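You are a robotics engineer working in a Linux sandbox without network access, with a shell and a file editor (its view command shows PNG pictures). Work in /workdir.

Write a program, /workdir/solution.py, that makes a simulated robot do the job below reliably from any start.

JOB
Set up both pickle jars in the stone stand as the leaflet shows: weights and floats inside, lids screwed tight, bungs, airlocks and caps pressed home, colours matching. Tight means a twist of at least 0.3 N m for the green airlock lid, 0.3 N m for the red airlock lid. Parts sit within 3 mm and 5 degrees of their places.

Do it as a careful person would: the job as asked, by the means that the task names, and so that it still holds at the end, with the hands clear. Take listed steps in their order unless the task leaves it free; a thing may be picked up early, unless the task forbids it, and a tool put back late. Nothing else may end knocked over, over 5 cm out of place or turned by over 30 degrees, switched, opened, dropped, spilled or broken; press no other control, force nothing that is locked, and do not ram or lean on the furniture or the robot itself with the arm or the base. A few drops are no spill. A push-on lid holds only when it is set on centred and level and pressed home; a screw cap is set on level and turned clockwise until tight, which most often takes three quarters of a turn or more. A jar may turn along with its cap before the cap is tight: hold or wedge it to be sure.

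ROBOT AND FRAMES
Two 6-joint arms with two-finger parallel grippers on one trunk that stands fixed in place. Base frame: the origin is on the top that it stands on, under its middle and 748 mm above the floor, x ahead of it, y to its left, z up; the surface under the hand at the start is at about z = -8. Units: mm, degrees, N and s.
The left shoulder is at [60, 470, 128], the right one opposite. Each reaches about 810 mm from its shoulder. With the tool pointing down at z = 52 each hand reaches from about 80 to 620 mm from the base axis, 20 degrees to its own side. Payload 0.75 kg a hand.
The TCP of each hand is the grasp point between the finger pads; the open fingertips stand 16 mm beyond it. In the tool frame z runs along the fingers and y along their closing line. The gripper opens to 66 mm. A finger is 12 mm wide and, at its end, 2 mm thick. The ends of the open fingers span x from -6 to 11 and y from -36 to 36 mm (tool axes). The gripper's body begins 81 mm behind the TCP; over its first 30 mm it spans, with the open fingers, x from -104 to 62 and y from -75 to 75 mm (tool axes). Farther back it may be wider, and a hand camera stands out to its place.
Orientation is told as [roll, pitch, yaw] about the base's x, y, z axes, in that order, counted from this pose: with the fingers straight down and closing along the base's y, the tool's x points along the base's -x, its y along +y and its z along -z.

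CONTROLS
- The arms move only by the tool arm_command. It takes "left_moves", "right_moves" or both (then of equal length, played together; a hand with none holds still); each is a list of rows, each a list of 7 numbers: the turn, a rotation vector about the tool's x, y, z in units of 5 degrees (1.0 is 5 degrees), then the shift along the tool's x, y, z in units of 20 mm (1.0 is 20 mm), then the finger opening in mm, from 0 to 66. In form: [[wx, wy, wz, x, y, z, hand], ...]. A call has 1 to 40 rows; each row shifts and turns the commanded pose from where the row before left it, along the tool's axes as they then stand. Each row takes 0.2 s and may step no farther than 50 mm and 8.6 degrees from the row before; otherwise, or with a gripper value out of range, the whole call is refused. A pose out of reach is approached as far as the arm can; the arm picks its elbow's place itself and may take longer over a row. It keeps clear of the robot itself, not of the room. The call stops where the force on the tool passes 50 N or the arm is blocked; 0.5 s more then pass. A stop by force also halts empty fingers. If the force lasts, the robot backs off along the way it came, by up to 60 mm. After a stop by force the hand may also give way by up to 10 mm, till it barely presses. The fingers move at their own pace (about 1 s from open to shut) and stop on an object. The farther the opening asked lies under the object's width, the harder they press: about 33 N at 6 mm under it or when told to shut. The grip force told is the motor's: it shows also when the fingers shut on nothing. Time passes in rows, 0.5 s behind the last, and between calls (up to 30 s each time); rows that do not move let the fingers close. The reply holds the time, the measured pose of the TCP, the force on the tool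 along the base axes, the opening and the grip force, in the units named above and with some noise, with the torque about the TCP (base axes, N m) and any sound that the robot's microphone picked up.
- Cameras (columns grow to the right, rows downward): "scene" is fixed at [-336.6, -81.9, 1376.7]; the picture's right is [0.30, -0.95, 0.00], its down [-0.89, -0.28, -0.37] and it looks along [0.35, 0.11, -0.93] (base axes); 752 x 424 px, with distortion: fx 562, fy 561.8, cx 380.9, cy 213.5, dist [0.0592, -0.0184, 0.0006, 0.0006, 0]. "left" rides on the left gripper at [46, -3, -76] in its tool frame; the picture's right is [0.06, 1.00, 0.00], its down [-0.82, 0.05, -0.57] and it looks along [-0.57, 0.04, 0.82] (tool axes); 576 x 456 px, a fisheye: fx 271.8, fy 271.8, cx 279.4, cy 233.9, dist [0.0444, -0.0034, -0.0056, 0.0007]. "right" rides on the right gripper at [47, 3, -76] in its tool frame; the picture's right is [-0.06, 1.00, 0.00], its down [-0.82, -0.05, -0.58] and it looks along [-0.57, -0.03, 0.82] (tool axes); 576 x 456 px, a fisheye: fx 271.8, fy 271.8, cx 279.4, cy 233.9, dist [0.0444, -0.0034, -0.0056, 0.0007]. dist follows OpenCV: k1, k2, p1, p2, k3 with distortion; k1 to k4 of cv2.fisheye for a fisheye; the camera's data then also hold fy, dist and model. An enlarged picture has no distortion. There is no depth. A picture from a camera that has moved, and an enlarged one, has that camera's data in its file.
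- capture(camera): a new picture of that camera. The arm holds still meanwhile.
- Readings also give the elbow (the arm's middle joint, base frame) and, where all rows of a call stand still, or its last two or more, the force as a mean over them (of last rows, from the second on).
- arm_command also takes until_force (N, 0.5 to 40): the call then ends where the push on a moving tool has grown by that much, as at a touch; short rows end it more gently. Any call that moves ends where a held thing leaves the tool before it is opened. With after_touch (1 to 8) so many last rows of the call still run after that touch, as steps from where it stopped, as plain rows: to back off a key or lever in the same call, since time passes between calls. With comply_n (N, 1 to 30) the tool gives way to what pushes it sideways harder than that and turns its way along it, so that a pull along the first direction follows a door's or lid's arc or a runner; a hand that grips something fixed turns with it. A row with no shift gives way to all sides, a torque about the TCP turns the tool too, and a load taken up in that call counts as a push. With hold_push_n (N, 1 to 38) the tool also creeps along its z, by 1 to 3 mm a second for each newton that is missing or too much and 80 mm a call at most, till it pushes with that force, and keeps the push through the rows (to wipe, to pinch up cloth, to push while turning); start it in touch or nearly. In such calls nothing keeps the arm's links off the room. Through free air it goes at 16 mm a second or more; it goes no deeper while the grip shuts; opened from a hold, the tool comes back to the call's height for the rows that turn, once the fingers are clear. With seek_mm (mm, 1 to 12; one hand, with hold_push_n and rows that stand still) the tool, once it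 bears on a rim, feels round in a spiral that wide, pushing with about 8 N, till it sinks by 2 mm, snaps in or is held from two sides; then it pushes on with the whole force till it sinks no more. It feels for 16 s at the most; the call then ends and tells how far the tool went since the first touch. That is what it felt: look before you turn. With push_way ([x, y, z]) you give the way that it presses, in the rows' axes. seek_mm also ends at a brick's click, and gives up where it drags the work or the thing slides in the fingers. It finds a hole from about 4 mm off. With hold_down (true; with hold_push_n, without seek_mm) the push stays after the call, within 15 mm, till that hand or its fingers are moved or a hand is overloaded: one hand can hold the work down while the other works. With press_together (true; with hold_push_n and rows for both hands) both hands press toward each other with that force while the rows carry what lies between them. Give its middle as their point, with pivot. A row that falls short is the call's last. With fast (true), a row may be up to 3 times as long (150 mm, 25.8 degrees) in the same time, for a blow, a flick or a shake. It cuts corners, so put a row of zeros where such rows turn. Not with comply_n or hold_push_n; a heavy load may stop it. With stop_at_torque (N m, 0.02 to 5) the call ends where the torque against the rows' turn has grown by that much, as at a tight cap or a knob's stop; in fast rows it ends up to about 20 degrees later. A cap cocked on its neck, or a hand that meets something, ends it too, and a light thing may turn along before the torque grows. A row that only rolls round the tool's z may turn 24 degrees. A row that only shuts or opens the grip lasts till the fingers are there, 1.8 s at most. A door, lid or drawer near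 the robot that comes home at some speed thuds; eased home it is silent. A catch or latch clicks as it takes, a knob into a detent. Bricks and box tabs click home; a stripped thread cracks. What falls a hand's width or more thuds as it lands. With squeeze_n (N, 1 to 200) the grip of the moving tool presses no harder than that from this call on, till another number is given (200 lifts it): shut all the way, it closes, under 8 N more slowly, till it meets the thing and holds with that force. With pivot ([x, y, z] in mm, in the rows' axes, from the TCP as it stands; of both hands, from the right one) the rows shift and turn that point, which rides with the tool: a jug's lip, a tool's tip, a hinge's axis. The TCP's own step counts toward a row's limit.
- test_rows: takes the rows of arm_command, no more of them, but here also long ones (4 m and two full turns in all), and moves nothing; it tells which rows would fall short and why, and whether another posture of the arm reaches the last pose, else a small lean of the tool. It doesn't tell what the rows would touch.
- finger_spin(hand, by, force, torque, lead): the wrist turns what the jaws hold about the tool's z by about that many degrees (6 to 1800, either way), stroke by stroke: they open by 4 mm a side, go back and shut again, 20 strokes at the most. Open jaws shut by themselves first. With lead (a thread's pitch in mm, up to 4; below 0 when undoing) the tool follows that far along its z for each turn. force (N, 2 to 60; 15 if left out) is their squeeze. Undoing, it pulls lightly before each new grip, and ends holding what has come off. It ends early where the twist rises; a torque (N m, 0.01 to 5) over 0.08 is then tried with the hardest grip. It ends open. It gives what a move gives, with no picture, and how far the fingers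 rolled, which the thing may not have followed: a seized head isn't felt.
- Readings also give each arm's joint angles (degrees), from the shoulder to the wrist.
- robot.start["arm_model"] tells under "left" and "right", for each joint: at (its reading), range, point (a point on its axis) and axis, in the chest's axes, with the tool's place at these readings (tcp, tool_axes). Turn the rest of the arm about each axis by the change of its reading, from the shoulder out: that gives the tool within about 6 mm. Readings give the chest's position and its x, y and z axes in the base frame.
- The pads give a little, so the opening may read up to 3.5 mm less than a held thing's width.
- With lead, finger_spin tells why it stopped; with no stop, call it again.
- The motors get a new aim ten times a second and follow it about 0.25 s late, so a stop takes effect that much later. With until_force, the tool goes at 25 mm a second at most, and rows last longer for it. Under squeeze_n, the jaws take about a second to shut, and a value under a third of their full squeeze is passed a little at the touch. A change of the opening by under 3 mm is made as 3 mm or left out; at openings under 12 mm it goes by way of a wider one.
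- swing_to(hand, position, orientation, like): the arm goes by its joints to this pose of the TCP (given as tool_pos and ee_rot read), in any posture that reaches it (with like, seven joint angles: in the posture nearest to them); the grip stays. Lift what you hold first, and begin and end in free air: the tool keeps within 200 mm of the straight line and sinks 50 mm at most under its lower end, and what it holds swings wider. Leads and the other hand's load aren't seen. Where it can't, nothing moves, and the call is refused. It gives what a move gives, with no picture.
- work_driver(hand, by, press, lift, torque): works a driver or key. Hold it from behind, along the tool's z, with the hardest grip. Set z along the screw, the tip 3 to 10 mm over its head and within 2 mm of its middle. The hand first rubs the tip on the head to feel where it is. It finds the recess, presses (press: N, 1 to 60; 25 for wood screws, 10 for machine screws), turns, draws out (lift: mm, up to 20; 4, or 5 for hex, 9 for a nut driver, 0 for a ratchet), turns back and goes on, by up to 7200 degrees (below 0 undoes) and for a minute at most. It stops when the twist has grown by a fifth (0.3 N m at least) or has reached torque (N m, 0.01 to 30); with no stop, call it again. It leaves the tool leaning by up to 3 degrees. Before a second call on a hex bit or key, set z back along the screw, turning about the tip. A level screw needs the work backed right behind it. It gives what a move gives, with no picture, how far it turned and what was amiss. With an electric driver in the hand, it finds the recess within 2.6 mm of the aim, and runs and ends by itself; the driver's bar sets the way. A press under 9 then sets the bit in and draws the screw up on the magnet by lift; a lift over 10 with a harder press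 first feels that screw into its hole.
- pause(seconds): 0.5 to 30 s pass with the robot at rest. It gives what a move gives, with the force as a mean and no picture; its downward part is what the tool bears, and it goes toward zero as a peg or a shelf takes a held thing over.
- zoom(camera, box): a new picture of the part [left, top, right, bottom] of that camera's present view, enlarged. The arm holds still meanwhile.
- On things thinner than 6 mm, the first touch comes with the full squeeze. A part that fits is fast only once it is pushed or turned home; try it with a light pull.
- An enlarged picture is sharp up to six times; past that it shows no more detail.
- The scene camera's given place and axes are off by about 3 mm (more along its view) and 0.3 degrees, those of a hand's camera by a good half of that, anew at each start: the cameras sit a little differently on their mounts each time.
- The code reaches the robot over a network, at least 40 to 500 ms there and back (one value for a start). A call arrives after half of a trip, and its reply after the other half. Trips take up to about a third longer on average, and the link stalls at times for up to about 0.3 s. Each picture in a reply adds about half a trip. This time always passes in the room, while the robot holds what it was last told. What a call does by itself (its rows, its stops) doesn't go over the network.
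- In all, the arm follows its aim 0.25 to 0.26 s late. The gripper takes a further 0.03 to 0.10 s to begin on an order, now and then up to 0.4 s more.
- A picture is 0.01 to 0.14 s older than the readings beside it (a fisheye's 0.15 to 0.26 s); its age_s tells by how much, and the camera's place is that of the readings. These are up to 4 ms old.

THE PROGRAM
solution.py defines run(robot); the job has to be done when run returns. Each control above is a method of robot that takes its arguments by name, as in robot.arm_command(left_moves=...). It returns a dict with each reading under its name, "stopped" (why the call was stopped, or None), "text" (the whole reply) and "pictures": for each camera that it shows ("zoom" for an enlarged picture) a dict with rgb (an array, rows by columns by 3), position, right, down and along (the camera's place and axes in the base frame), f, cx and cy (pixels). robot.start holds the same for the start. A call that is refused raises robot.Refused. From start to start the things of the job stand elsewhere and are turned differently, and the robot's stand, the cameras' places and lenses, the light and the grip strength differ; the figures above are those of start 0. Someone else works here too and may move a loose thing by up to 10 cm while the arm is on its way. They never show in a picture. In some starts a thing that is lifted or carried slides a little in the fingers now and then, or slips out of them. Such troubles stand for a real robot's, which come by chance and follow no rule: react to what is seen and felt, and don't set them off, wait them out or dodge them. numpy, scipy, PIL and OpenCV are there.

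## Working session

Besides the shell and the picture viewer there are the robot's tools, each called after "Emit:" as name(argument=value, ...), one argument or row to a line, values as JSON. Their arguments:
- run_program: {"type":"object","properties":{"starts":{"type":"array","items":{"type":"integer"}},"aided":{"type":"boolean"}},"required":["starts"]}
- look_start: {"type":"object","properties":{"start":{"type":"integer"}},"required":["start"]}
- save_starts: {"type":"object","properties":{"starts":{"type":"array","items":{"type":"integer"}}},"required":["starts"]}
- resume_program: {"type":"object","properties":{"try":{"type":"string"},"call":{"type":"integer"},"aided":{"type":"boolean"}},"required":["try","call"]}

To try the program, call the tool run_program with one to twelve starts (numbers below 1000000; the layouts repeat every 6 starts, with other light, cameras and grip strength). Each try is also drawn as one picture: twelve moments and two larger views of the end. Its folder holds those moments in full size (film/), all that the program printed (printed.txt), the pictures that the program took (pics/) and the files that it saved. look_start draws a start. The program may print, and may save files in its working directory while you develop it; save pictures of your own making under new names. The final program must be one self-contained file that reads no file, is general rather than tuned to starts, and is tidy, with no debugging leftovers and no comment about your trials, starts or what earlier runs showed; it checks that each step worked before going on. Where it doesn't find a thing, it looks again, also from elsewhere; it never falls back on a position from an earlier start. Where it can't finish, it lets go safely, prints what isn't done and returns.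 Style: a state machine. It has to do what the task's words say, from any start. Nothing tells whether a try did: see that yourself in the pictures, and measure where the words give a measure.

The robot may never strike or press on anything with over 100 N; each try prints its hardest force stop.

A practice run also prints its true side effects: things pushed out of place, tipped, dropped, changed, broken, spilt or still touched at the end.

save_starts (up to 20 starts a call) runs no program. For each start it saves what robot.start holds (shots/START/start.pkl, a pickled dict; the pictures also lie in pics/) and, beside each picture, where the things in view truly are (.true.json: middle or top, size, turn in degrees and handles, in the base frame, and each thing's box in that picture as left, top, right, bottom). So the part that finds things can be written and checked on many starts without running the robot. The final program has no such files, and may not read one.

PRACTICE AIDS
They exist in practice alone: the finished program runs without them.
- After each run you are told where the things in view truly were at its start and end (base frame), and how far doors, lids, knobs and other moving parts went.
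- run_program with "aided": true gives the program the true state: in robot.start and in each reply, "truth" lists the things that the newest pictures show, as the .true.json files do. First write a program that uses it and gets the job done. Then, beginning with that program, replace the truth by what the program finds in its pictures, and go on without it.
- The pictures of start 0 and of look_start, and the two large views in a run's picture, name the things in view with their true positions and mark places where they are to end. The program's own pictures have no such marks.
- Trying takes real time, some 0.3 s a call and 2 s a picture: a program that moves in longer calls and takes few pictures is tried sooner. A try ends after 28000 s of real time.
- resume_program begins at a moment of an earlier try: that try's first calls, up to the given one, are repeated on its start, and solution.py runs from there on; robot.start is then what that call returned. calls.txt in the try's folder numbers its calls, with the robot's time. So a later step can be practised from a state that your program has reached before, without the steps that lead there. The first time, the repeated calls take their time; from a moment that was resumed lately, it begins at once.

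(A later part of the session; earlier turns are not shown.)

```bash
cd /workdir && ls && cat my/build.sh && wc -l src/*.py && cat src/f_job.py
```

```text
my
pics
runs
shots
solution.py
src
start0
#!/bin/bash
# build.sh            -> final ;  build.sh devfile... -> dev build
cd /workdir
if [ $# = 0 ]; then cat src/[a-z]_*.py > solution.py; else cat src/[a-z]_*.py my/devhead.py "$@" > solution.py; fi
python3 -m py_compile solution.py && rm -rf __pycache__
  112 src/a_head.py
  351 src/b_vision.py
  364 src/c_world.py
  189 src/d_arm.py
   79 src/e_room.py
  589 src/f_job.py
 1684 total
# ---------------------------------------------------------------------------- the job

# rest: the foot's height over the board as laid out; hold: the TCP's height over the foot;
# width and squeeze: of the grip; onto: what the part sits on; mouth and seat: the foot's height
# over that one's foot where it enters and when it is home; short: how far above home it comes
# to lie, or is let go, before it is screwed or pressed or drops.
Handling = collections.namedtuple('Handling', 'rest hold width squeeze onto mouth seat short')
STEPS = {
    'jar': Handling(0, 92, 58, FULL_SQUEEZE, 'stand', STAND_HEIGHT, POCKET_FLOOR, 0),
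    'weight': Handling(0, 30, 13, 25, 'jar', 132, 104, 0),
    'lid': Handling(0, 19.5, 58, FULL_SQUEEZE, 'jar', 132, 119, 6),
    'bung': Handling(1.3, 26.5, 25, 7, 'lid', 22, 15, 1.2),
    'airlock': Handling(2, 66, 33, 20, 'bung', 19, 1.6, 1.2),
    'float': Handling(0, 41.5, 22, 12, 'airlock', 73, 33, 19),
    'cap': Handling(0, 18.5, 39, 20, 'airlock', 73, 64.3, 1.2),
}
POCKETS = {'green': 1, 'red': -1}  # the leaflet has green on the left and red on the right
LOOSE = ('weight', 'float')  # nothing centres these
# Push fits: the opening of the fingertips that press on the part, and the height they press at.
TAMPING = {'bung': (16, 19), 'airlock': (0, 64), 'cap': (16, 12)}
# Places of the left hand from where it looks for things; the right hand's are mirrored.
LOOKOUTS = [(170, 50, 260), (215, 165, 275), (130, 245, 275), (30, 200, 250), (250, 280, 250),
            (50, 290, 220), (130, 150, 250), (150, 260, 190), (250, 90, 270)]
PADS = np.array([2, 0, 12])  # where a part's axis passes between the pads
TIPS = np.array([3.5, 0, 16])  # the middle of the fingers' ends
# Twists on a lid in N m, as read: with the wrist's own friction.
BINDING, SEALING, TIGHT, HARDEST_TWIST = 0.14, 0.22, 0.35, 0.7
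THREAD_PITCH = 4
FREE_THREAD, WHOLE_THREAD = 490, 552  # degrees of the hand: till the seal drags, and to the stop
HARDEST_PUSH, JAR_LOAD, TRIES = 40, 7, 6
SLIP = 35  # how far a part may have slid down between the fingers


class Setback(Exception):
    """A step did not work out."""


class Lost(Setback):
    """The part is not where it was thought to be."""


class Kit:
    """One jar with its parts, and the arm that sets it up."""

    def __init__(self, arm, stand):
        self.arm, self.route, self.stand = arm, Route(arm), stand
        self.parts = {kind: arm.world.new(kind) for kind in STEPS}
        self.lookouts, self.done = np.array(LOOKOUTS) * (1, arm.outward, 1), []

    def paint(self, colour):
        for part in self.parts.values():
            part.colour = colour

    def base_of(self, part):
        return self.parts.get(STEPS[part.kind].onto, self.stand)

    def socket(self, part, x):
        """The foot of what the part sits on, on the part's axis."""
        pose = self.base_of(part).at(x)
        side = np.sign(pose[1, 0]) * POCKETS[part.colour] * (part.kind == 'jar')
        return pose @ frame((side * POCKET_PITCH, 0, 0))

    def travel(self, goal):
        self.arm.restate_aim()
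        if self.arm.go(self.route.way_to(goal), rest=3):
            raise Setback('the hand was stopped on its way')

    def go_over(self, x, y, z):
        self.travel(pointing_down((x, y, z), -90 * self.arm.outward))

    def park(self):
        self.go_over(170, 330 * self.arm.outward, max(self.arm.pose[2, 3], 200))


class Job:
    """The state machine: each state does one step and returns the state that comes next."""

    def __init__(self, robot):
        self.robot, self.world = robot, World()
        self.stand = self.world.new('stand')
        self.kits = [Kit(Arm(robot, side, self.world), self.stand) for side in ('left', 'right')]
        self.plan = [(kit, kind) for kind in STEPS for kit in self.kits]
        self.kit = self.arm = self.part = self.how = None
        self.source = None  # the arm's joint angles where it took the part
        self.grasp = 0.0, 0.0  # the hand's yaw on the part, and its lean
        self.spin = 0.0  # the part's yaw on its base
        self.turned = self.twist = 0.0  # how far and how hard the lid has been turned
        self.setbacks, self.lost = 0, False

    def run(self):
        state = self.survey
        while state is not None:
            state = self.advance(state)

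    def advance(self, state):
        try:
            return state()
        except (Setback, self.robot.Refused) as trouble:
            print(f'{self.part or "survey"}: {trouble}')
            self.setbacks, self.lost = self.setbacks + 1, isinstance(trouble, Lost)
            if self.setbacks > TRIES + 1:
                return self.report
            if state in (self.survey, self.next_part):
                return state
            return self.recover if self.setbacks < TRIES else self.give_up

    # ------------------------------------------------------------------------ looking

    def look(self, *things, points=None):
        """Takes a close picture of these things. Returns for each whether it is there."""
        if points is None:
            points = np.vstack([thing.corners(10) for thing in things])
        view = self.arm.picture(None if self.part.holder and self.part.kind == 'jar' else points)
        seen = [self.world.observe(view, thing, self.slack(thing)) for thing in things]
        for other in self.world.landmarks(view):
            if other not in things:
                self.world.observe(view, other)
        return seen

    def slack(self, thing):
        """How far the thing may have moved by itself since it was seen last."""
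        if self.stand in thing.stack:
            return variances(4, 0, 0, 4)
        if thing.holder:
            closing_line, pads = thing.pose[1, :3], carry(inverse(thing.pose), PADS)
            swing = 8 * DEG * np.r_[np.cross(pads, closing_line), closing_line]
            return variances(2.5, 4, 1.5, 3) + np.outer(swing, swing)
        if thing is self.part:
            return variances(4, 3, 7 if self.setbacks and thing.kind in TAMPING else 1.5, 4)
        return variances(3, 1, 2 * (thing.kind == 'airlock'), 6)

    def look_round(self, kit, lookouts, wanted, doubt=0.3):
        """Goes from lookout to lookout until each wanted thing has been seen from two of them."""
        sure = set()
        for x, y, z in lookouts:
            kit.go_over(x, y, z)
            view = kit.arm.picture(np.array(list(itertools.product((x - 140, x + 140),
                                                                   (y - 140, y + 140), (0, 60)))))
            slacks = {thing: self.slack(thing) for thing in wanted}
            seen = {thing: self.world.observe(view, thing, slacks.get(thing))
                    for thing in self.world.landmarks(view)}
            sure.update(filter(seen.get, seen))
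            for thing in wanted:
                if not thing.known or (seen.get(thing) is False and thing not in sure):
                    thing.anchor = None
                    self.find(kit, view, thing, (x, y), doubt)
            if sure.issuperset(wanted):
                return

    def find(self, kit, view, thing, middle, doubt):
        """Searches one picture. The lid tells the colour of its kit."""
        if thing is self.stand:
            self.world.find(view, thing, middle, 0)
        elif thing.colour:
            self.world.find(view, thing, middle, BOARD + STEPS[thing.kind].rest, doubt)
        elif thing.kind == 'lid':
            for colour in ('green', 'red', None):
                kit.paint(colour)
                if colour and self.world.find(view, thing, middle, BOARD, doubt):
                    break

    def find_stand(self, kit):
        """An empty hand looks for the stand anew; what is set up in it has gone along with it."""
        old = self.stand.pose
        self.stand.anchor = None
        self.look_round(kit, sorted(kit.lookouts, key=lambda at: abs(at[1]))[:4], [self.stand])
        if not self.stand.known:
            self.stand.define(lambda x: old, variances(4, 2, 0.3, 3))
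        kit.park()

    # ------------------------------------------------------------------------ the part at hand

    def socket(self):
        return self.kit.socket(self.part, self.world.belief.x)

    def fitting(self, height, turn=0.0):
        """The hand's pose that holds the part on its axis, with its foot at this height."""
        return self.socket() @ upright((0, 0, height), self.spin + turn) @ inverse(self.part.pose)

    def gripping(self, turn, lean):
        """The hand's pose that grips the part; it leans about the fingers' closing line."""
        pads = pointing_down((0, 0, self.how.hold - PADS[2]), turn)
        return self.part.pose @ pads @ frame(turn=(0, lean * DEG, 0)) @ frame(-PADS)

    def in_socket(self):
        return inverse(self.socket()) @ self.part.place

    def height(self):
        return self.in_socket()[2, 3]

    def off_axis(self):
        return np.linalg.norm(self.in_socket()[:2, 3])

    def is_in(self):
        """Whether the part has gone into, or over, what it sits on."""
        return self.off_axis() < 5 and -8 < self.height() - self.how.seat < self.how.short + 3

    def sits_right(self):
        return (self.off_axis() < (2.4 if self.part.kind in LOOSE else 3)
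                and abs(self.height() - self.how.seat) < 3 and tilt_of(self.in_socket()) < 5)

    def is_fast(self):
        if self.part.kind == 'lid':
            return self.twist > TIGHT
        fits = [part for part in (*self.kit.done, self.part) if part.kind in TAMPING]
        return self.part not in fits or self.arm.snaps >= len(fits)

    def overlap(self):
        """How far the fingertips reach down past the part's top."""
        return self.part.shape.height - self.how.hold + 16

    def carries(self):
        """Whether the part hangs in the fingers, however badly."""
        return self.part.holder and self.arm.opening > SHUT and not self.is_in()

    def check_hold(self, seen=None):
        """seen is what a picture tells of the part in the hand."""
        give = 12 if self.part.kind == 'bung' else 4.5
        if self.arm.opening <= SHUT:
            raise Lost('it is not between the fingers')
        if seen is False or not -give < self.arm.opening - self.how.width < 3:
            raise Lost('it sits wrongly between the fingers')

    def rise(self, height):
        self.arm.go(lifted(self.arm.pose, height), 70)

    def take_hold(self):
        """Shuts the fingers on the part, which from then on is known in the tool's frame."""
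        arm, part = self.arm, self.part
        arm.set_grip(0, squeeze_n=self.how.squeeze)
        self.check_hold()

        def in_hand(x):
            pose = inverse(arm.linkage.tool(arm.joints, x)) @ part.at(x)
            pose[1, 3] -= carry(pose, (0, 0, self.how.hold - 8))[1]
            return pose

        part.define(in_hand, variances(0.7, 0.7, 1, 1.5), arm)
        arm.load = JAR_LOAD * (part.kind == 'jar')

    def let_go(self, fall=0.0):
        arm, part = self.arm, self.part
        part.define(lambda x: lifted(arm.linkage.tool(arm.joints, x) @ part.at(x), -fall),
                    variances(1.2, 1.5, 0.7, 2))
        arm.load = 0
        arm.set_grip(min(OPEN, self.how.width + (8 if part.kind == 'weight' else 12)))

    def seat(self, height):
        """From now on the part sits on its base's axis, and moves with the base."""
        base = self.kit.base_of(self.part)
        pose = inverse(base.pose) @ self.socket() @ frame((0, 0, height))
        play = variances(1, 0.3, 0.3, 1.5) if base is self.stand else variances(0.3, 0.4, 0.4, 0)
        self.part.define(lambda x: pose, play, base=base)

    def touch(self, opening, top):
        """Sets the fingertips on the part, this high over its foot. Returns that pose."""
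        arm, clear = self.arm, self.part.shape.height - top
        pose = pointing_down(carry(self.part.pose, (0, 0, top)), yaw_of(arm.pose)) @ frame(-TIPS)
        arm.set_grip(opening, squeeze_n=FULL_SQUEEZE)
        self.kit.travel(lifted(pose, clear + 20))
        arm.go(lifted(pose, clear + 6), 50)
        arm.line_up(lifted(pose, 4), TIPS, 1.4, 2)
        arm.go(lifted(pose, -1), 25, push=0)
        return pose

    def lift_off(self):
        self.rise(40)
        self.arm.set_grip(min(OPEN, self.how.width + 12))

    def push_until_snap(self, pose_at, height, lowest):
        """Pushes harder and harder, until the part is heard to snap home or something slides."""
        for push in range(10, HARDEST_PUSH + 15, 5):
            if self.is_fast() or self.arm.force[2] > HARDEST_PUSH or height() < lowest:
                break
            if self.arm.go(pose_at(height()), 25, push=push):
                break
        self.arm.go(pose_at(height()), 25, push=5)

    # ------------------------------------------------------------------------ states

    def survey(self):
        for kit in self.kits:
            self.world.calibrate_mount(kit.arm.wide_view)
        for kit in sorted(self.kits, key=lambda kit: -abs(kit.arm.pose[1, 3])):
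            kit.arm.go(pointing_down((250, 400 * kit.arm.outward, 280), 0))
        for kit in self.kits:
            plainest_first = ('lid', 'cap', 'bung', 'weight', 'float', 'airlock', 'jar')
            self.look_round(kit, kit.lookouts, [self.stand, *map(kit.parts.get, plainest_first)])
            kit.park()
        return self.next_part if self.stand.known else self.report

    def next_part(self):
        if self.kit is not None:
            self.kit.park()
        if not self.plan:
            return self.report
        self.kit, kind = self.plan.pop(0)
        self.arm, self.part, self.how = self.kit.arm, self.kit.parts[kind], STEPS[kind]
        self.setbacks = self.turned = self.twist = 0
        for thing in self.world.things:
            if thing.base in (None, self.stand):
                thing.loosen(variances(0.5, 0, 0, 0.3))
        return self.approach if self.part.known else self.search

    def search(self):
        """Looks for the part: first over where it was last, then from all the lookouts."""
        lookouts = list(self.kit.lookouts)
        if self.part.known:
            x, y = self.part.place[:2, 3]
            lookouts.sort(key=lambda lookout: np.hypot(lookout[0] - x, lookout[1] - y))
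        self.part.anchor = self.part.holder = self.part.base = None
        self.arm.grip, self.arm.load = OPEN, 0
        wanted = [self.part] if self.part.colour else [self.kit.parts['lid'], self.part]
        self.look_round(self.kit, lookouts, wanted, doubt=6)
        if not self.part.known:
            raise Lost('it is not to be seen standing upright')
        return self.approach

    def approach(self):
        """Brings the open fingers over the part, and makes sure twice that it is still there."""
        arm, part = self.arm, self.part
        arm.grip = min(OPEN, self.how.width + (12 if part.kind == 'weight' else 20))
        part.loosen(variances(1, 0.3, 1 * (part.kind == 'airlock'), 3))
        leans = [0] if part.kind == 'jar' else (0, -8, 8, -15, 15)
        self.grasp = self.choose(self.gripping, leans,
                                 [part, self.stand, *self.kit.done] if self.is_in() else [part])
        self.kit.travel(drawn_back(self.gripping(*self.grasp), self.overlap() + 50))
        for gap in (10, None):
            if not self.look(part)[0]:
                raise Lost('it is not where it was')
            if gap:
                arm.go(drawn_back(self.gripping(*self.grasp), self.overlap() + gap), 100)
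        return self.check if self.sits_right() and self.is_fast() else self.pick

    def choose(self, pose_of, leans, ignored):
        """The turn and lean that give the hand its best pose; a jar is square and has few turns."""
        turns = range(0, 360, 90 if self.part.kind == 'jar' else 10)
        options = list(itertools.product(turns, leans))
        choice = self.kit.route.best([pose_of(*option) for option in options],
                                     [0.1 * abs(lean) for _, lean in options], ignored)
        if choice is None:
            raise Setback('the hand cannot get there')
        return options[choice]

    def pick(self):
        arm, goal = self.arm, self.gripping(*self.grasp)
        arm.line_up(drawn_back(goal, self.overlap() + 8), PADS, 1.3, 5)
        if arm.go(drawn_back(goal, 3), 50) or arm.offset(goal, PADS)[2] < -9:
            raise Setback('the fingers met something')
        arm.line_up(goal, PADS, 1, 1.3)
        self.take_hold()
        self.source = arm.joints
        if self.is_in():
            return self.fasten
        self.rise(35)
        self.check_hold(*self.look(self.part))
        return self.bring

    def bring(self):
        """Carries the part over its place, and looks at both from aside and from right above."""
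        kit, part, how = self.kit, self.part, self.how
        self.spin = 0
        if part.kind == 'lid':
            self.spin = self.stroke()[0] - yaw_of(self.fitting(0))
        else:
            self.spin, _ = self.choose(lambda turn, _: self.fitting(how.seat, turn), [0],
                                       [self.stand, *kit.done])
        aside = 25 if part.kind == 'jar' else max(25, 1.5 * part.shape.radius)
        kit.travel(self.fitting(how.mouth + 30) @ frame((-aside, 0, 0)))
        self.check_hold()
        if part.kind != 'jar':
            self.look(self.stand)
        from_aside, held = self.look_at_mouth()
        self.check_hold(held)
        self.arm.go(self.fitting(how.mouth + 13), 70)
        from_above, held = self.look_at_mouth()
        self.check_hold(held)
        if from_above or (from_above is None and from_aside):
            return self.insert
        kit.park()
        self.find_stand(*(other for other in self.kits if other is not kit))
        raise Setback('its place was not where it had been')

    def look_at_mouth(self):
        base = self.kit.base_of(self.part)
        mouth = loop(circle(min(base.shape.radius, 36) + 6, 8), self.how.mouth)
        points = np.vstack([carry(self.socket(), mouth), self.part.corners(4)])
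        return self.look(base, self.part, points=points)

    def insert(self):
        """Lowers the part in small steps, and pushes a little where it stops too early."""
        arm, how, foot = self.arm, self.how, self.part.pose[:3, 3]
        goal, push, opening = how.seat + how.short, 0, arm.opening
        arm.line_up(self.fitting(how.mouth + 4), foot, rise=2)
        if abs(arm.opening - opening) > 1:
            self.check_hold(self.look_at_mouth()[1])
            return self.insert
        while self.height() > goal + 0.7 and push <= (3 if self.is_in() else 9):
            before = self.height()
            step = 6 if before > how.mouth - 4 else 11
            tip = foot if before > how.mouth and self.part.kind != 'jar' else None
            arm.go(self.fitting(max(before - step, goal - 1)), 25, tip, push=push)
            push = push + 3 if before - self.height() < 1 else min(push, 3)
        self.check_hold()
        _, held = self.look_at_mouth()
        if not self.is_in() or (held is False and self.setbacks < 2):
            self.rise(max(how.mouth + 10 - self.height(), 0))
            raise Setback('it did not go in')
        return self.fasten

    def fasten(self):
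        if self.part.kind == 'lid':
            return self.screw
        return self.press if self.part.kind in TAMPING else self.release

    def stroke(self):
        """The hand's yaws between which it can turn the lid clockwise."""
        yaws = np.arange(-130, 131, 5)
        spot = carry(self.socket(), (0, 0, self.how.seat + self.how.hold))
        ignored = [self.stand, self.part, *self.kit.done]
        tight = yaws[[self.kit.route.room(pointing_down(spot, yaw), ignored) < 8 for yaw in yaws]]
        return min([*tight[tight > 30], 135]) - 5, max([*tight[tight < -30], -135]) + 5

    def turn(self, angle, push, **options):
        """Turns the lid clockwise along its thread. Returns why the arm stopped early, or None."""
        before, self.spin = yaw_of(self.arm.pose), yaw_of(self.in_socket())
        stopped = self.arm.go([self.fitting(self.height() - THREAD_PITCH * a / 360, -a)
                               for a in np.linspace(0, angle, int(abs(angle) / 15) + 2)[1:]],
                              200, push=push, **options)
        self.turned += before - yaw_of(self.arm.pose)
        self.check_hold()
        return stopped

    def screw(self):
        """Turns the lid, stroke by stroke, down the part of its thread where it runs freely."""
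        arm, (first, last) = self.arm, self.stroke()
        while (left := FREE_THREAD - self.turned) > 5:
            if yaw_of(arm.pose) < last + 10 or tilt_of(arm.pose) > 4:
                self.regrip(min(first, last + left + 110))
            if self.turn(min(yaw_of(arm.pose) - last, left), 3, stop_at_torque=TIGHT):
                break
        return self.tighten

    def tighten(self):
        """Turns on in ever smaller steps as the twist grows. The push keeps the stand still."""
        arm, (first, last), twists = self.arm, self.stroke(), np.zeros(3)
        while not self.at_its_stop(twists) and self.turned < 900:
            recent, before = twists[-2:].max(), yaw_of(arm.pose)
            if recent > BINDING and before > last:
                pads_hold = arm.force[2] < 23 and self.height() > self.how.seat - 1.3
                arm.roll(1.5 if recent > SEALING else 4, 2 * pads_hold)
                self.turned += before - yaw_of(arm.pose)
            elif len(twists) > 4 and self.turned < FREE_THREAD - 30:
                return self.screw
            else:
                if before < last + 45:
                    self.regrip(min(first, last + 120))
                step = 10 if max(recent, self.twist) < BINDING else 2
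                self.turn(step, min(13 + 4 * self.setbacks, 21))
            twists = np.r_[twists, arm.torque[2]]
        arm.go(arm.pose, push=0)
        self.twist = twists[-2:].mean()
        if self.twist < BINDING:
            self.turned = 0
        if not self.is_fast():
            raise Setback('it does not get tight')
        print(f'{self.part}: tight at {self.twist:.2f} N m')
        return self.release

    def at_its_stop(self, twists):
        """Whether the twist has leapt up, or the seal has been squeezed for all of its way."""
        leapt = twists[-1] > np.clip(twists[-4:-1].mean() + 0.14, TIGHT + 0.12, HARDEST_TWIST)
        run_out = self.turned > WHOLE_THREAD and twists[-2:].min() > TIGHT
        return leapt or run_out or np.sum(twists > SEALING) > 18

    def regrip(self, yaw):
        arm, how = self.arm, self.how
        arm.go(arm.pose, push=0)
        self.seat(how.seat + max(how.short - THREAD_PITCH * self.turned / 360, 0))
        turns = np.linspace(yaw_of(arm.pose), yaw, 12) - yaw_of(self.part.pose)
        poses = [self.gripping(turn, 0) for turn in turns]
        arm.set_grip(OPEN)
        arm.restate_aim()
        arm.go(poses, 210)
        arm.line_up(poses[-1], PADS, 1.2, 1.5)
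        self.take_hold()

    def press(self):
        self.arm.set_grip(0, squeeze_n=FULL_SQUEEZE)
        self.push_until_snap(self.fitting, self.height, self.how.seat - 3)
        return self.release

    def release(self):
        if self.part.kind in LOOSE:
            self.arm.line_up(self.fitting(self.height()), self.part.pose[:3, 3], 1, 3)
        self.let_go(self.height() - self.how.seat)
        if self.part.kind == 'lid':
            self.slip_off()
        self.rise(self.overlap() + 25)
        return self.check

    def slip_off(self):
        """Frees a fingertip that is caught in the lid's ribs, without lifting the jar."""
        pose = self.arm.pose @ frame(turn=(0, 0, 12 * DEG))
        self.arm.go(lifted(pose, -5), 40)
        self.arm.go(lifted(pose, 12), 12)

    def check(self):
        stand_seen, seen = self.look(self.stand)[0], self.look(self.part)[0]
        if not (stand_seen and seen and self.sits_right()):
            self.arm.go(lifted(self.arm.pose, 15) @ frame((-25, 0, 0)), 70)
            stand_seen = self.look(self.stand)[0] or stand_seen
            seen = self.look(self.part)[0] or seen
        if not stand_seen:
            self.find_stand(self.kit)
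        if not seen:
            raise Lost('it is not to be seen in its place')
        if not self.sits_right():
            raise Setback('it does not sit right')
        if not self.is_fast():
            return self.tamp if self.part.kind in TAMPING else self.approach
        self.seat(self.how.seat)
        self.kit.done.append(self.part)
        return self.next_part

    def tamp(self):
        """Presses the part home from above with the fingertips."""
        touch = self.touch(*TAMPING[self.part.kind])
        self.push_until_snap(functools.partial(lifted, touch),
                             lambda: -self.arm.offset(touch, TIPS)[2], -6)
        self.lift_off()
        if not self.is_fast():
            raise Setback('it did not snap home')
        return self.check

    def centre(self):
        """Draws a float that lies against the airlock's wall to the middle, by its top."""
        touch = self.touch(0, self.part.shape.height)
        self.arm.go(touch, 25, TIPS, push=2)
        x, y = (self.socket() - self.part.pose)[:2, 3]
        self.arm.line_up(frame((x, y, 0)) @ self.arm.pose, TIPS, 1, 3)
        self.lift_off()
        return self.check

    def recover(self):
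        """Goes on from wherever the part is now."""
        if self.carries():
            return self.put_back if self.lost else self.bring
        if self.part.holder and self.off_axis() < 8:
            return self.release
        self.arm.set_grip(min(OPEN, self.how.width + 12))
        self.rise(np.clip(260 - self.arm.pose[2, 3], 0, 40))
        if self.part.holder or self.lost or not self.part.known:
            return self.search
        return self.centre if self.part.kind == 'float' and self.is_in() else self.approach

    def put_back(self):
        """Lowers the part where it was taken, step by step until it stands, and lets it go."""
        arm, foot, before = self.arm, self.part.pose[:3, 3], np.inf
        goal = arm.linkage.tool(self.source, self.world.belief.x)
        if np.linalg.norm(arm.offset(goal, foot)[:2]) > 8:
            self.rise(SLIP)
            self.kit.travel(lifted(goal, SLIP + 20))
            arm.line_up(lifted(goal, SLIP + 15), foot, rise=3)
        while 1.5 < (above := -arm.offset(goal, foot)[2]) < before - 2:
            arm.go(lifted(goal, max(above - 5, 0)), 25, push=0)
            before = above
        self.let_go()
        self.rise(self.overlap() + 25)
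        return self.approach if self.setbacks < TRIES else self.next_part

    def give_up(self):
        """Leaves out the rest of this kit, and empties the hand."""
        self.plan = [(kit, kind) for kit, kind in self.plan if kit is not self.kit]
        if self.carries():
            return self.put_back
        if self.part.holder:
            self.let_go()
        self.rise(self.overlap() + 25)
        return self.next_part

    def report(self):
        left = [str(part) for kit in self.kits
                for part in kit.parts.values() if part not in kit.done]
        print('Not done: ' + ', '.join(left) if left else 'Both jars are set up.')


def run(robot):
    Job(robot).run()
```

```bash
cd /workdir && cat src/a_head.py src/d_arm.py src/e_room.py
```

```text
"""Sets up two pickle jars in the stone stand, as the leaflet shows.

The arms' readings are off by millimetres and degrees, so all aiming is done with the hand
cameras. The known edges of every part are fitted to each picture, and one Kalman filter
turns these fits into the places of the parts and the errors of both arms. A state machine
then takes each part through find, pick, carry, fit and check, in the leaflet's order.

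Units are mm, degrees (radians inside the filter), N and s. Poses are 4 x 4 matrices.
"""
import collections
import functools
import itertools
import re

import cv2
import numpy as np
from scipy.optimize import lsq_linear
from scipy.spatial import ConvexHull
from scipy.spatial.transform import Rotation

DEG = np.pi / 180


# ---------------------------------------------------------------------------- poses

def frame(position=(0, 0, 0), turn=(0, 0, 0)):
    """The pose with this position and rotation vector."""
    pose = np.eye(4)
    pose[:3, :3] = cv2.Rodrigues(np.asarray(turn, float))[0]
    pose[:3, 3] = position
    return pose


def frame_with_axes(position, axes):
    return frame(position, Rotation.from_matrix(np.transpose(axes)).as_rotvec())


def nudge(twist):
    """The pose for a shift (first three numbers) and a turn (last three)."""
    return frame(twist[:3], twist[3:])


def inverse(pose):
    out = np.eye(4)
    out[:3, :3] = pose[:3, :3].T
    out[:3, 3] = -pose[:3, 3] @ pose[:3, :3]
    return out


def between(a, b):
    """The twist, in a's axes, that nudges pose a to pose b."""
    step = inverse(a) @ b
    return np.r_[step[:3, 3], Rotation.from_matrix(step[:3, :3]).as_rotvec()]


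def carry(pose, points):
    return np.asarray(points, float) @ pose[:3, :3].T + pose[:3, 3]


def upright(position, yaw=0.0):
    return frame(position, (0, 0, yaw * DEG))


DOWN = frame(turn=(0, np.pi, 0))


def pointing_down(position, yaw):
    return upright(position, yaw) @ DOWN


def yaw_of(pose):
    return np.arctan2(-pose[0, 1], pose[1, 1]) / DEG


def wrapped(angle):
    return (angle + 180) % 360 - 180


def tilt_of(pose):
    return np.arccos(min(abs(pose[2, 2]), 1)) / DEG


def lifted(pose, height):
    return frame((0, 0, height)) @ pose


def drawn_back(pose, distance):
    """A pose of the tool, moved against the way that its fingers point."""
    return pose @ frame((0, 0, -distance))


def unit(vectors):
    return vectors / (np.linalg.norm(vectors, axis=-1, keepdims=True) + 1e-12)


def normal_to(ways):
    """Unit vectors at right angles to these ways in a picture."""
    return unit(ways)[..., ::-1] * (1, -1)


def slopes(pose_of, x, indices):
    """How pose_of(x) moves, as a twist in its own axes, with each of these entries of x."""
    back = inverse(pose_of(x))
    out = np.zeros((6, len(x)))
    for i in indices:
        moved = x.copy()
        moved[i] += 1e-5
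        step = back @ pose_of(moved)
        out[:, i] = np.r_[step[:3, 3], step[2, 1], step[0, 2], step[1, 0]] / 1e-5
    return out


# ---------------------------------------------------------------------------- moving

OPEN, SHUT, FULL_SQUEEZE = 66, 4, 200


class Arm:
    """Moves one hand to true poses, and takes pictures with its camera.

    Each joint trails its aim: by a sag under the arm's weight, and by a play from friction in
    the way it turns. The aim leads by both, and each free move improves what is known of them.
    """

    # With the upper arm upright, and what is added for each radian that it leans forward.
    SAG = np.array([(0, -0.85, -0.37, 0.1, 0.14, 0), (0, -1, 0, 0, 0, 0)]) * DEG
    PLAY = np.array([(0.14, 0.96, 0.46, 0.1, 0.25, 0.18), (0, 0.56, 0, 0, 0, 0)]) * DEG
    LEAST_TURN = np.array([0.07, 0.08, 0.08, 0.2, 0.2, 0.2]) * DEG
    STIFFNESS = 350e3  # of a large joint, in N mm a radian

    def __init__(self, robot, side, world):
        self.robot, self.side, self.world = robot, side, world
        self.outward = 1 if side == 'left' else -1
        self.linkage = Linkage(robot.start, side, world.belief)
        self.grip, self.load, self.cast = OPEN, 0, np.ones(3)
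        self.snaps = 0  # push fits heard to snap home, less those heard to pop out again
        self.more_sag, self.more_play, self.doubt = np.zeros(6), np.zeros(6), 0.4
        self.adrift = True  # whether the aim is known only roughly
        self.read(robot.start)
        self.aim = self.joints + 0.6 * self.lag(self.joints, 0)
        self.wide_view = View(robot.start['pictures'][side], self, self.joints)
        world.arms.append(self)

    def read(self, reply):
        rough = np.array(reply[self.side + '_joint angles'])[Linkage.JOINTS] * DEG
        self.joints = self.linkage.solve(read_pose(reply, self.side), rough)
        self.opening = reply[self.side + '_opening']
        self.force = np.array(reply[self.side + '_contact_force'])
        self.torque = np.array(reply[self.side + '_ft_torque'])
        if reply.get('stopped'):
            self.guess_aim()

    def guess_aim(self):
        self.aim = self.joints + np.clip(0, self.lag(self.joints, -1), self.lag(self.joints, 1))
        self.adrift, self.doubt = True, 0.4

    def restate_aim(self):
        """Rows are steps from the last aim, and a stop changes that aim. This sets it outright."""
        if not self.adrift:
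            return
        aim = self.linkage.tool(self.aim)
        angles = Rotation.from_matrix((aim @ DOWN)[:3, :3]).as_euler('xyz', degrees=True)
        self.read(self.robot.swing_to(hand=self.side, position=aim[:3, 3].tolist(),
                                      orientation=angles.tolist(),
                                      like=np.insert(self.aim / DEG, 2, 0).tolist()))
        self.adrift, self.doubt = False, 0.4

    @property
    def pose(self):
        return self.linkage.tool(self.joints, self.world.belief.x)

    def path(self, goals, speed, tip=None):
        """Joint angles, row by row, along straight ways through the goals; it eases in and out."""
        poses, x = [self.pose, *np.reshape(goals, (-1, 4, 4))], self.world.belief.x
        ways = [between(a, b) for a, b in zip(poses, poses[1:])]
        sizes = np.linalg.norm(np.reshape(ways, (-1, 2, 3)), axis=2) * (1, 6 / DEG)
        marks = np.r_[0, np.maximum(sizes.max(1), 1e-3).cumsum()]
        count = int(np.ceil(1.2 * marks[-1] / (speed * 0.2) + 0.5))
        joints = [self.joints]
        for t in np.arange(1, count + 1) / count:
            eased = t - 0.2 * np.sin(2 * np.pi * t) / (2 * np.pi)
            leg, part = divmod(np.interp(eased * marks[-1] - 1e-6, marks, range(len(marks))), 1)
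            joints.append(self.linkage.solve(poses[int(leg)] @ nudge(ways[int(leg)] * part),
                                             joints[-1], x, tip))
        return np.array(joints)

    def lean(self, push):
        """How far the aim has to lie beyond the joints for the tool to press down this hard."""
        links, tool = self.linkage.chain(self.joints)
        levers = [np.cross(link[:3, :3] @ axis, (tool - link)[:3, 3])[2]
                  for link, axis in zip(links[:3], self.linkage.axes)]
        return -push * np.pad(levers, (0, 3)) / self.STIFFNESS

    def lag(self, joints, way):
        """How far the joints trail their aim at these angles, as they turn this way (1 or -1)."""
        reach, weight = joints[..., 1:2], self.lean(self.load)
        sag = self.SAG[0] + reach * self.SAG[1] - weight + self.more_sag
        play = self.PLAY[0] + reach * self.PLAY[1] + 0.35 * weight + self.more_play
        return sag + way * np.maximum(play, 0.05 * DEG)

    def follow(self, path, push=None, rest=2, **options):
        """Sends the joints along a path. Returns why the arm stopped early, or None.

        push is the force to end with where the tool is in touch, and None in free air.
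        """
        sag, turn = self.lag(path[0], 0), np.ptp(path, axis=0)
        way = np.clip((self.aim - path[0] - sag) / (self.lag(path[0], 1) - sag), -1, 1)
        strain = self.aim - path[0] - self.lag(path[0], way)
        ways = np.where(turn > self.LEAST_TURN, np.sign(np.diff(path, axis=0)), way)
        if push:
            ways[:, 1:3] = np.minimum(ways[:, 1:3] + push / 5, 1)
        if push is None:
            final = strain * (ways[-1] * way > 0) * np.clip(1.5 - turn / (0.6 * DEG), 0, 1)
        else:
            final = self.lean(push)
        aims = path[1:] + self.lag(path[1:], ways) + np.linspace(strain, final, len(path))[1:]
        stopped = self.send([self.aim, *aims], rest, **options)
        if push is None and not stopped:
            miss = (path[-1] + final - self.joints) * (turn > self.LEAST_TURN)
            miss = np.clip(miss, -0.8 * DEG, 0.8 * DEG)
            self.more_sag += (0.2 + self.doubt) * miss
            self.more_play += 0.1 * ways[-1] * miss
            self.doubt *= 0.7
        return stopped

    def rows(self, aims, rest=0):
        poses = [self.linkage.tool(aim) for aim in aims]
        steps = [between(a, b) for a, b in zip(poses, poses[1:])] + [np.zeros(6)] * rest
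        return [np.r_[step[3:] / DEG / 5, step[:3] / 20, self.grip].tolist() for step in steps]

    def send(self, aims, rest, **options):
        rows = self.rows(aims, rest)
        for first in range(0, len(rows), 40):
            moves = {self.side + '_moves': rows[first:first + 40]}
            reply = self.robot.arm_command(**moves, **options)
            self.aim = aims[min(first + 40, len(aims) - 1)]
            sounds = str(reply.get('heard'))
            self.snaps += sounds.count('snap') - sounds.count('pop')
            for arm in self.world.arms:
                arm.read(reply)
            if reply['stopped']:
                return reply['stopped']
            if short := re.search(r'out of reach.*short by ([\d.]+) mm', reply['text']):
                self.adrift = True
                if float(short[1]) > 2:
                    self.guess_aim()
                    return 'out of reach'
        return None

    def reaches(self, goals):
        path = self.path(goals, 500)
        if path[1:, Linkage.ELBOW].min() < Linkage.STRETCHED + DEG:
            return False
        rows = self.rows([self.aim, *(path + self.lag(path, 0))[1:]])
        verdict = self.robot.test_rows(**{self.side + '_moves': rows})
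        return f'{self.side} hand would fall short' not in verdict

    def go(self, goals, speed=170, tip=None, **options):
        return self.follow(self.path(goals, speed, tip), **options)

    def set_grip(self, opening, **options):
        self.grip = opening
        self.send([self.aim], 1, **options)

    def roll(self, angle, more_push):
        """Turns about the tool's z by the last joint alone, so that push and twist are kept up."""
        way = np.sign(self.linkage.axes[5] @ self.linkage.tool_at_zero[:3, 2])
        step = self.lean(more_push) + (0, 0, 0, 0, 0, way * angle * DEG)
        self.send([self.aim, self.aim + step], 2)

    def offset(self, goal, tip):
        return carry(goal, tip) - carry(self.pose, tip)

    def line_up(self, goal, tip, within=0.6, rise=1.5):
        """Brings a point of the tool to its place at goal. The wrist, which sticks and slips
        most, is left alone once it is nearly right."""
        for _ in range(7):
            off, askew = self.offset(goal, tip), between(self.pose, goal)[3:] / DEG
            if np.linalg.norm(askew[:2]) > 1 or abs(askew[2]) > 1.5 or abs(off[2]) > max(rise, 3.5):
                self.go(goal, 40)
            elif np.linalg.norm(off[:2]) > within or abs(off[2]) > rise:
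                self.go(lifted(goal, -off[2] * (abs(off[2]) < 0.6 * rise)), 20, tip)
            else:
                break

    def picture(self, points=None):
        """The camera's whole view, or its part that shows these points of the room, enlarged."""
        if points is None:
            picture = self.robot.capture(camera=self.side)['pictures'][self.side]
        else:
            camera, size = self.pose @ self.linkage.mount(self.world.belief.x), self.wide_view.size
            pixels = np.clip(self.wide_view.project(carry(inverse(camera), points)), 0, size)
            half = np.clip(np.ptp(pixels, axis=0).max() / 2 + 8, 48, 170)
            middle = np.clip((pixels.min(0) + pixels.max(0)) / 2, half, size - half)
            box = np.r_[middle - half, middle + half].astype(int).tolist()
            picture = self.robot.zoom(camera=self.side, box=box)['pictures']['zoom']
        joints = self.linkage.solve(camera_pose(picture) @ inverse(self.linkage.lens), self.joints)
        self.linkage.look_from(joints)
        return View(picture, self, joints)


# ---------------------------------------------------------------------------- keeping clear

class Route:
    """Plans where one hand, with what it carries, can be without touching anything."""

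    def __init__(self, arm):
        self.arm, self.world, self.shoulder = arm, arm.world, arm.linkage.points[0, :2]

    def slabs(self):
        """The hand as boxes in the tool's axes: x from, x to, half width, height over the TCP."""
        jaw = (self.arm.grip or self.arm.opening) / 2
        slabs = [(-8, 14, jaw + 8, -16), (-22, 21, jaw + 18, 12), (-26, 22, jaw + 45, 32),
                 (20, 66, 25, 55), (-104, 62, 75, 78)]
        for load in self.world.things:
            if load.holder is self.arm:
                size = load.shape.radius + 3
                slabs.append((-size, size, size, -load.pose[2, 3]))
        return np.array(slabs, float)

    def obstacles(self, ignored):
        """Upright cylinders: x, y, radius, top."""
        things = [(*t.pose[:2, 3], t.shape.radius, t.pose[2, 3] + t.shape.height)
                  for t in self.world.things
                  if t.known and t.holder is None and t not in ignored]
        return np.array(things + [(0, 0, 50, 80), (0, 0, 24, 900)])

    def gaps(self, pose, ignored=()):
        """For each obstacle and slab: the gap sideways, and the TCP height that clears its top."""
        obstacles, slope = self.obstacles(ignored), pose[2, 0]
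        back, front, half, height = self.slabs().T
        x, y = ((obstacles[:, :2] - pose[:2, 3]) @ pose[:2, :2]).T[..., None]
        x = x + slope * height
        to_axis = np.hypot(x - np.clip(x, back, front), y - np.clip(y, -half, half))
        radius, top = obstacles[:, 2:].T[..., None]
        return to_axis - radius, top - height - np.minimum(slope * back, slope * front)

    def roll(self, pose):
        """How far the wrist is rolled from its middle at this pose."""
        x, y = pose[:2, 3] - self.shoulder
        return wrapped(yaw_of(pose) - np.arctan2(y, x) / DEG)

    def room(self, pose, ignored):
        """How much room the hand has at this pose; none where the wrist can't roll that far."""
        gaps, heights = self.gaps(pose, ignored)
        return np.maximum(gaps, pose[2, 3] - heights).min() if abs(self.roll(pose)) < 162 else -99

    def best(self, poses, costs, ignored):
        """The number of the cheapest pose that is in reach and has enough room, or None.

        It is best to point the hand's bulk across the table.
        """
        rooms = np.array([self.room(pose, ignored) for pose in poses])
        askew = np.array([abs(wrapped(yaw_of(pose) + 90 * self.arm.outward)) for pose in poses])
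        ranking = [k for k in np.argsort(costs + 0.03 * askew - np.minimum(rooms, 22))
                   if rooms[k] > min(rooms.max() - 3, 3)]
        for margin, k in itertools.product((6, 0), ranking[:60]):
            toward_shoulder = unit(self.shoulder - poses[k][:2, 3])
            harder = frame(margin * np.r_[toward_shoulder, -0.5]) @ poses[k]
            if self.arm.reaches(self.way_to(harder)):
                return k
        return None

    def way_to(self, goal):
        """Poses that lead up, across and down to goal."""
        start = self.arm.pose
        shift, rolled = (goal - start)[:3, 3], self.roll(goal) - self.roll(start)
        turn = rolled + wrapped(yaw_of(goal) - yaw_of(start) - rolled)
        count = int(max(np.linalg.norm(shift[:2]) / 25, abs(turn) / 15))
        poses, height = [], max(start[2, 3], goal[2, 3])
        for t in np.linspace(0, 1, count + 2):
            pose = pointing_down(start[:3, 3] + t * shift, yaw_of(start) + t * turn)
            while 0 < t < 1 and self.gaps(pose)[0][-1].min() < 8:
                pose[:2, 3] += 3 * unit(pose[:2, 3])
            gaps, heights = self.gaps(pose)
            height = max(height, *(heights[:-1][gaps[:-1] < 25] + 22), 0)
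            poses.append(pose)
        return [lifted(pose, height - pose[2, 3]) for pose in poses] + [goal]
```

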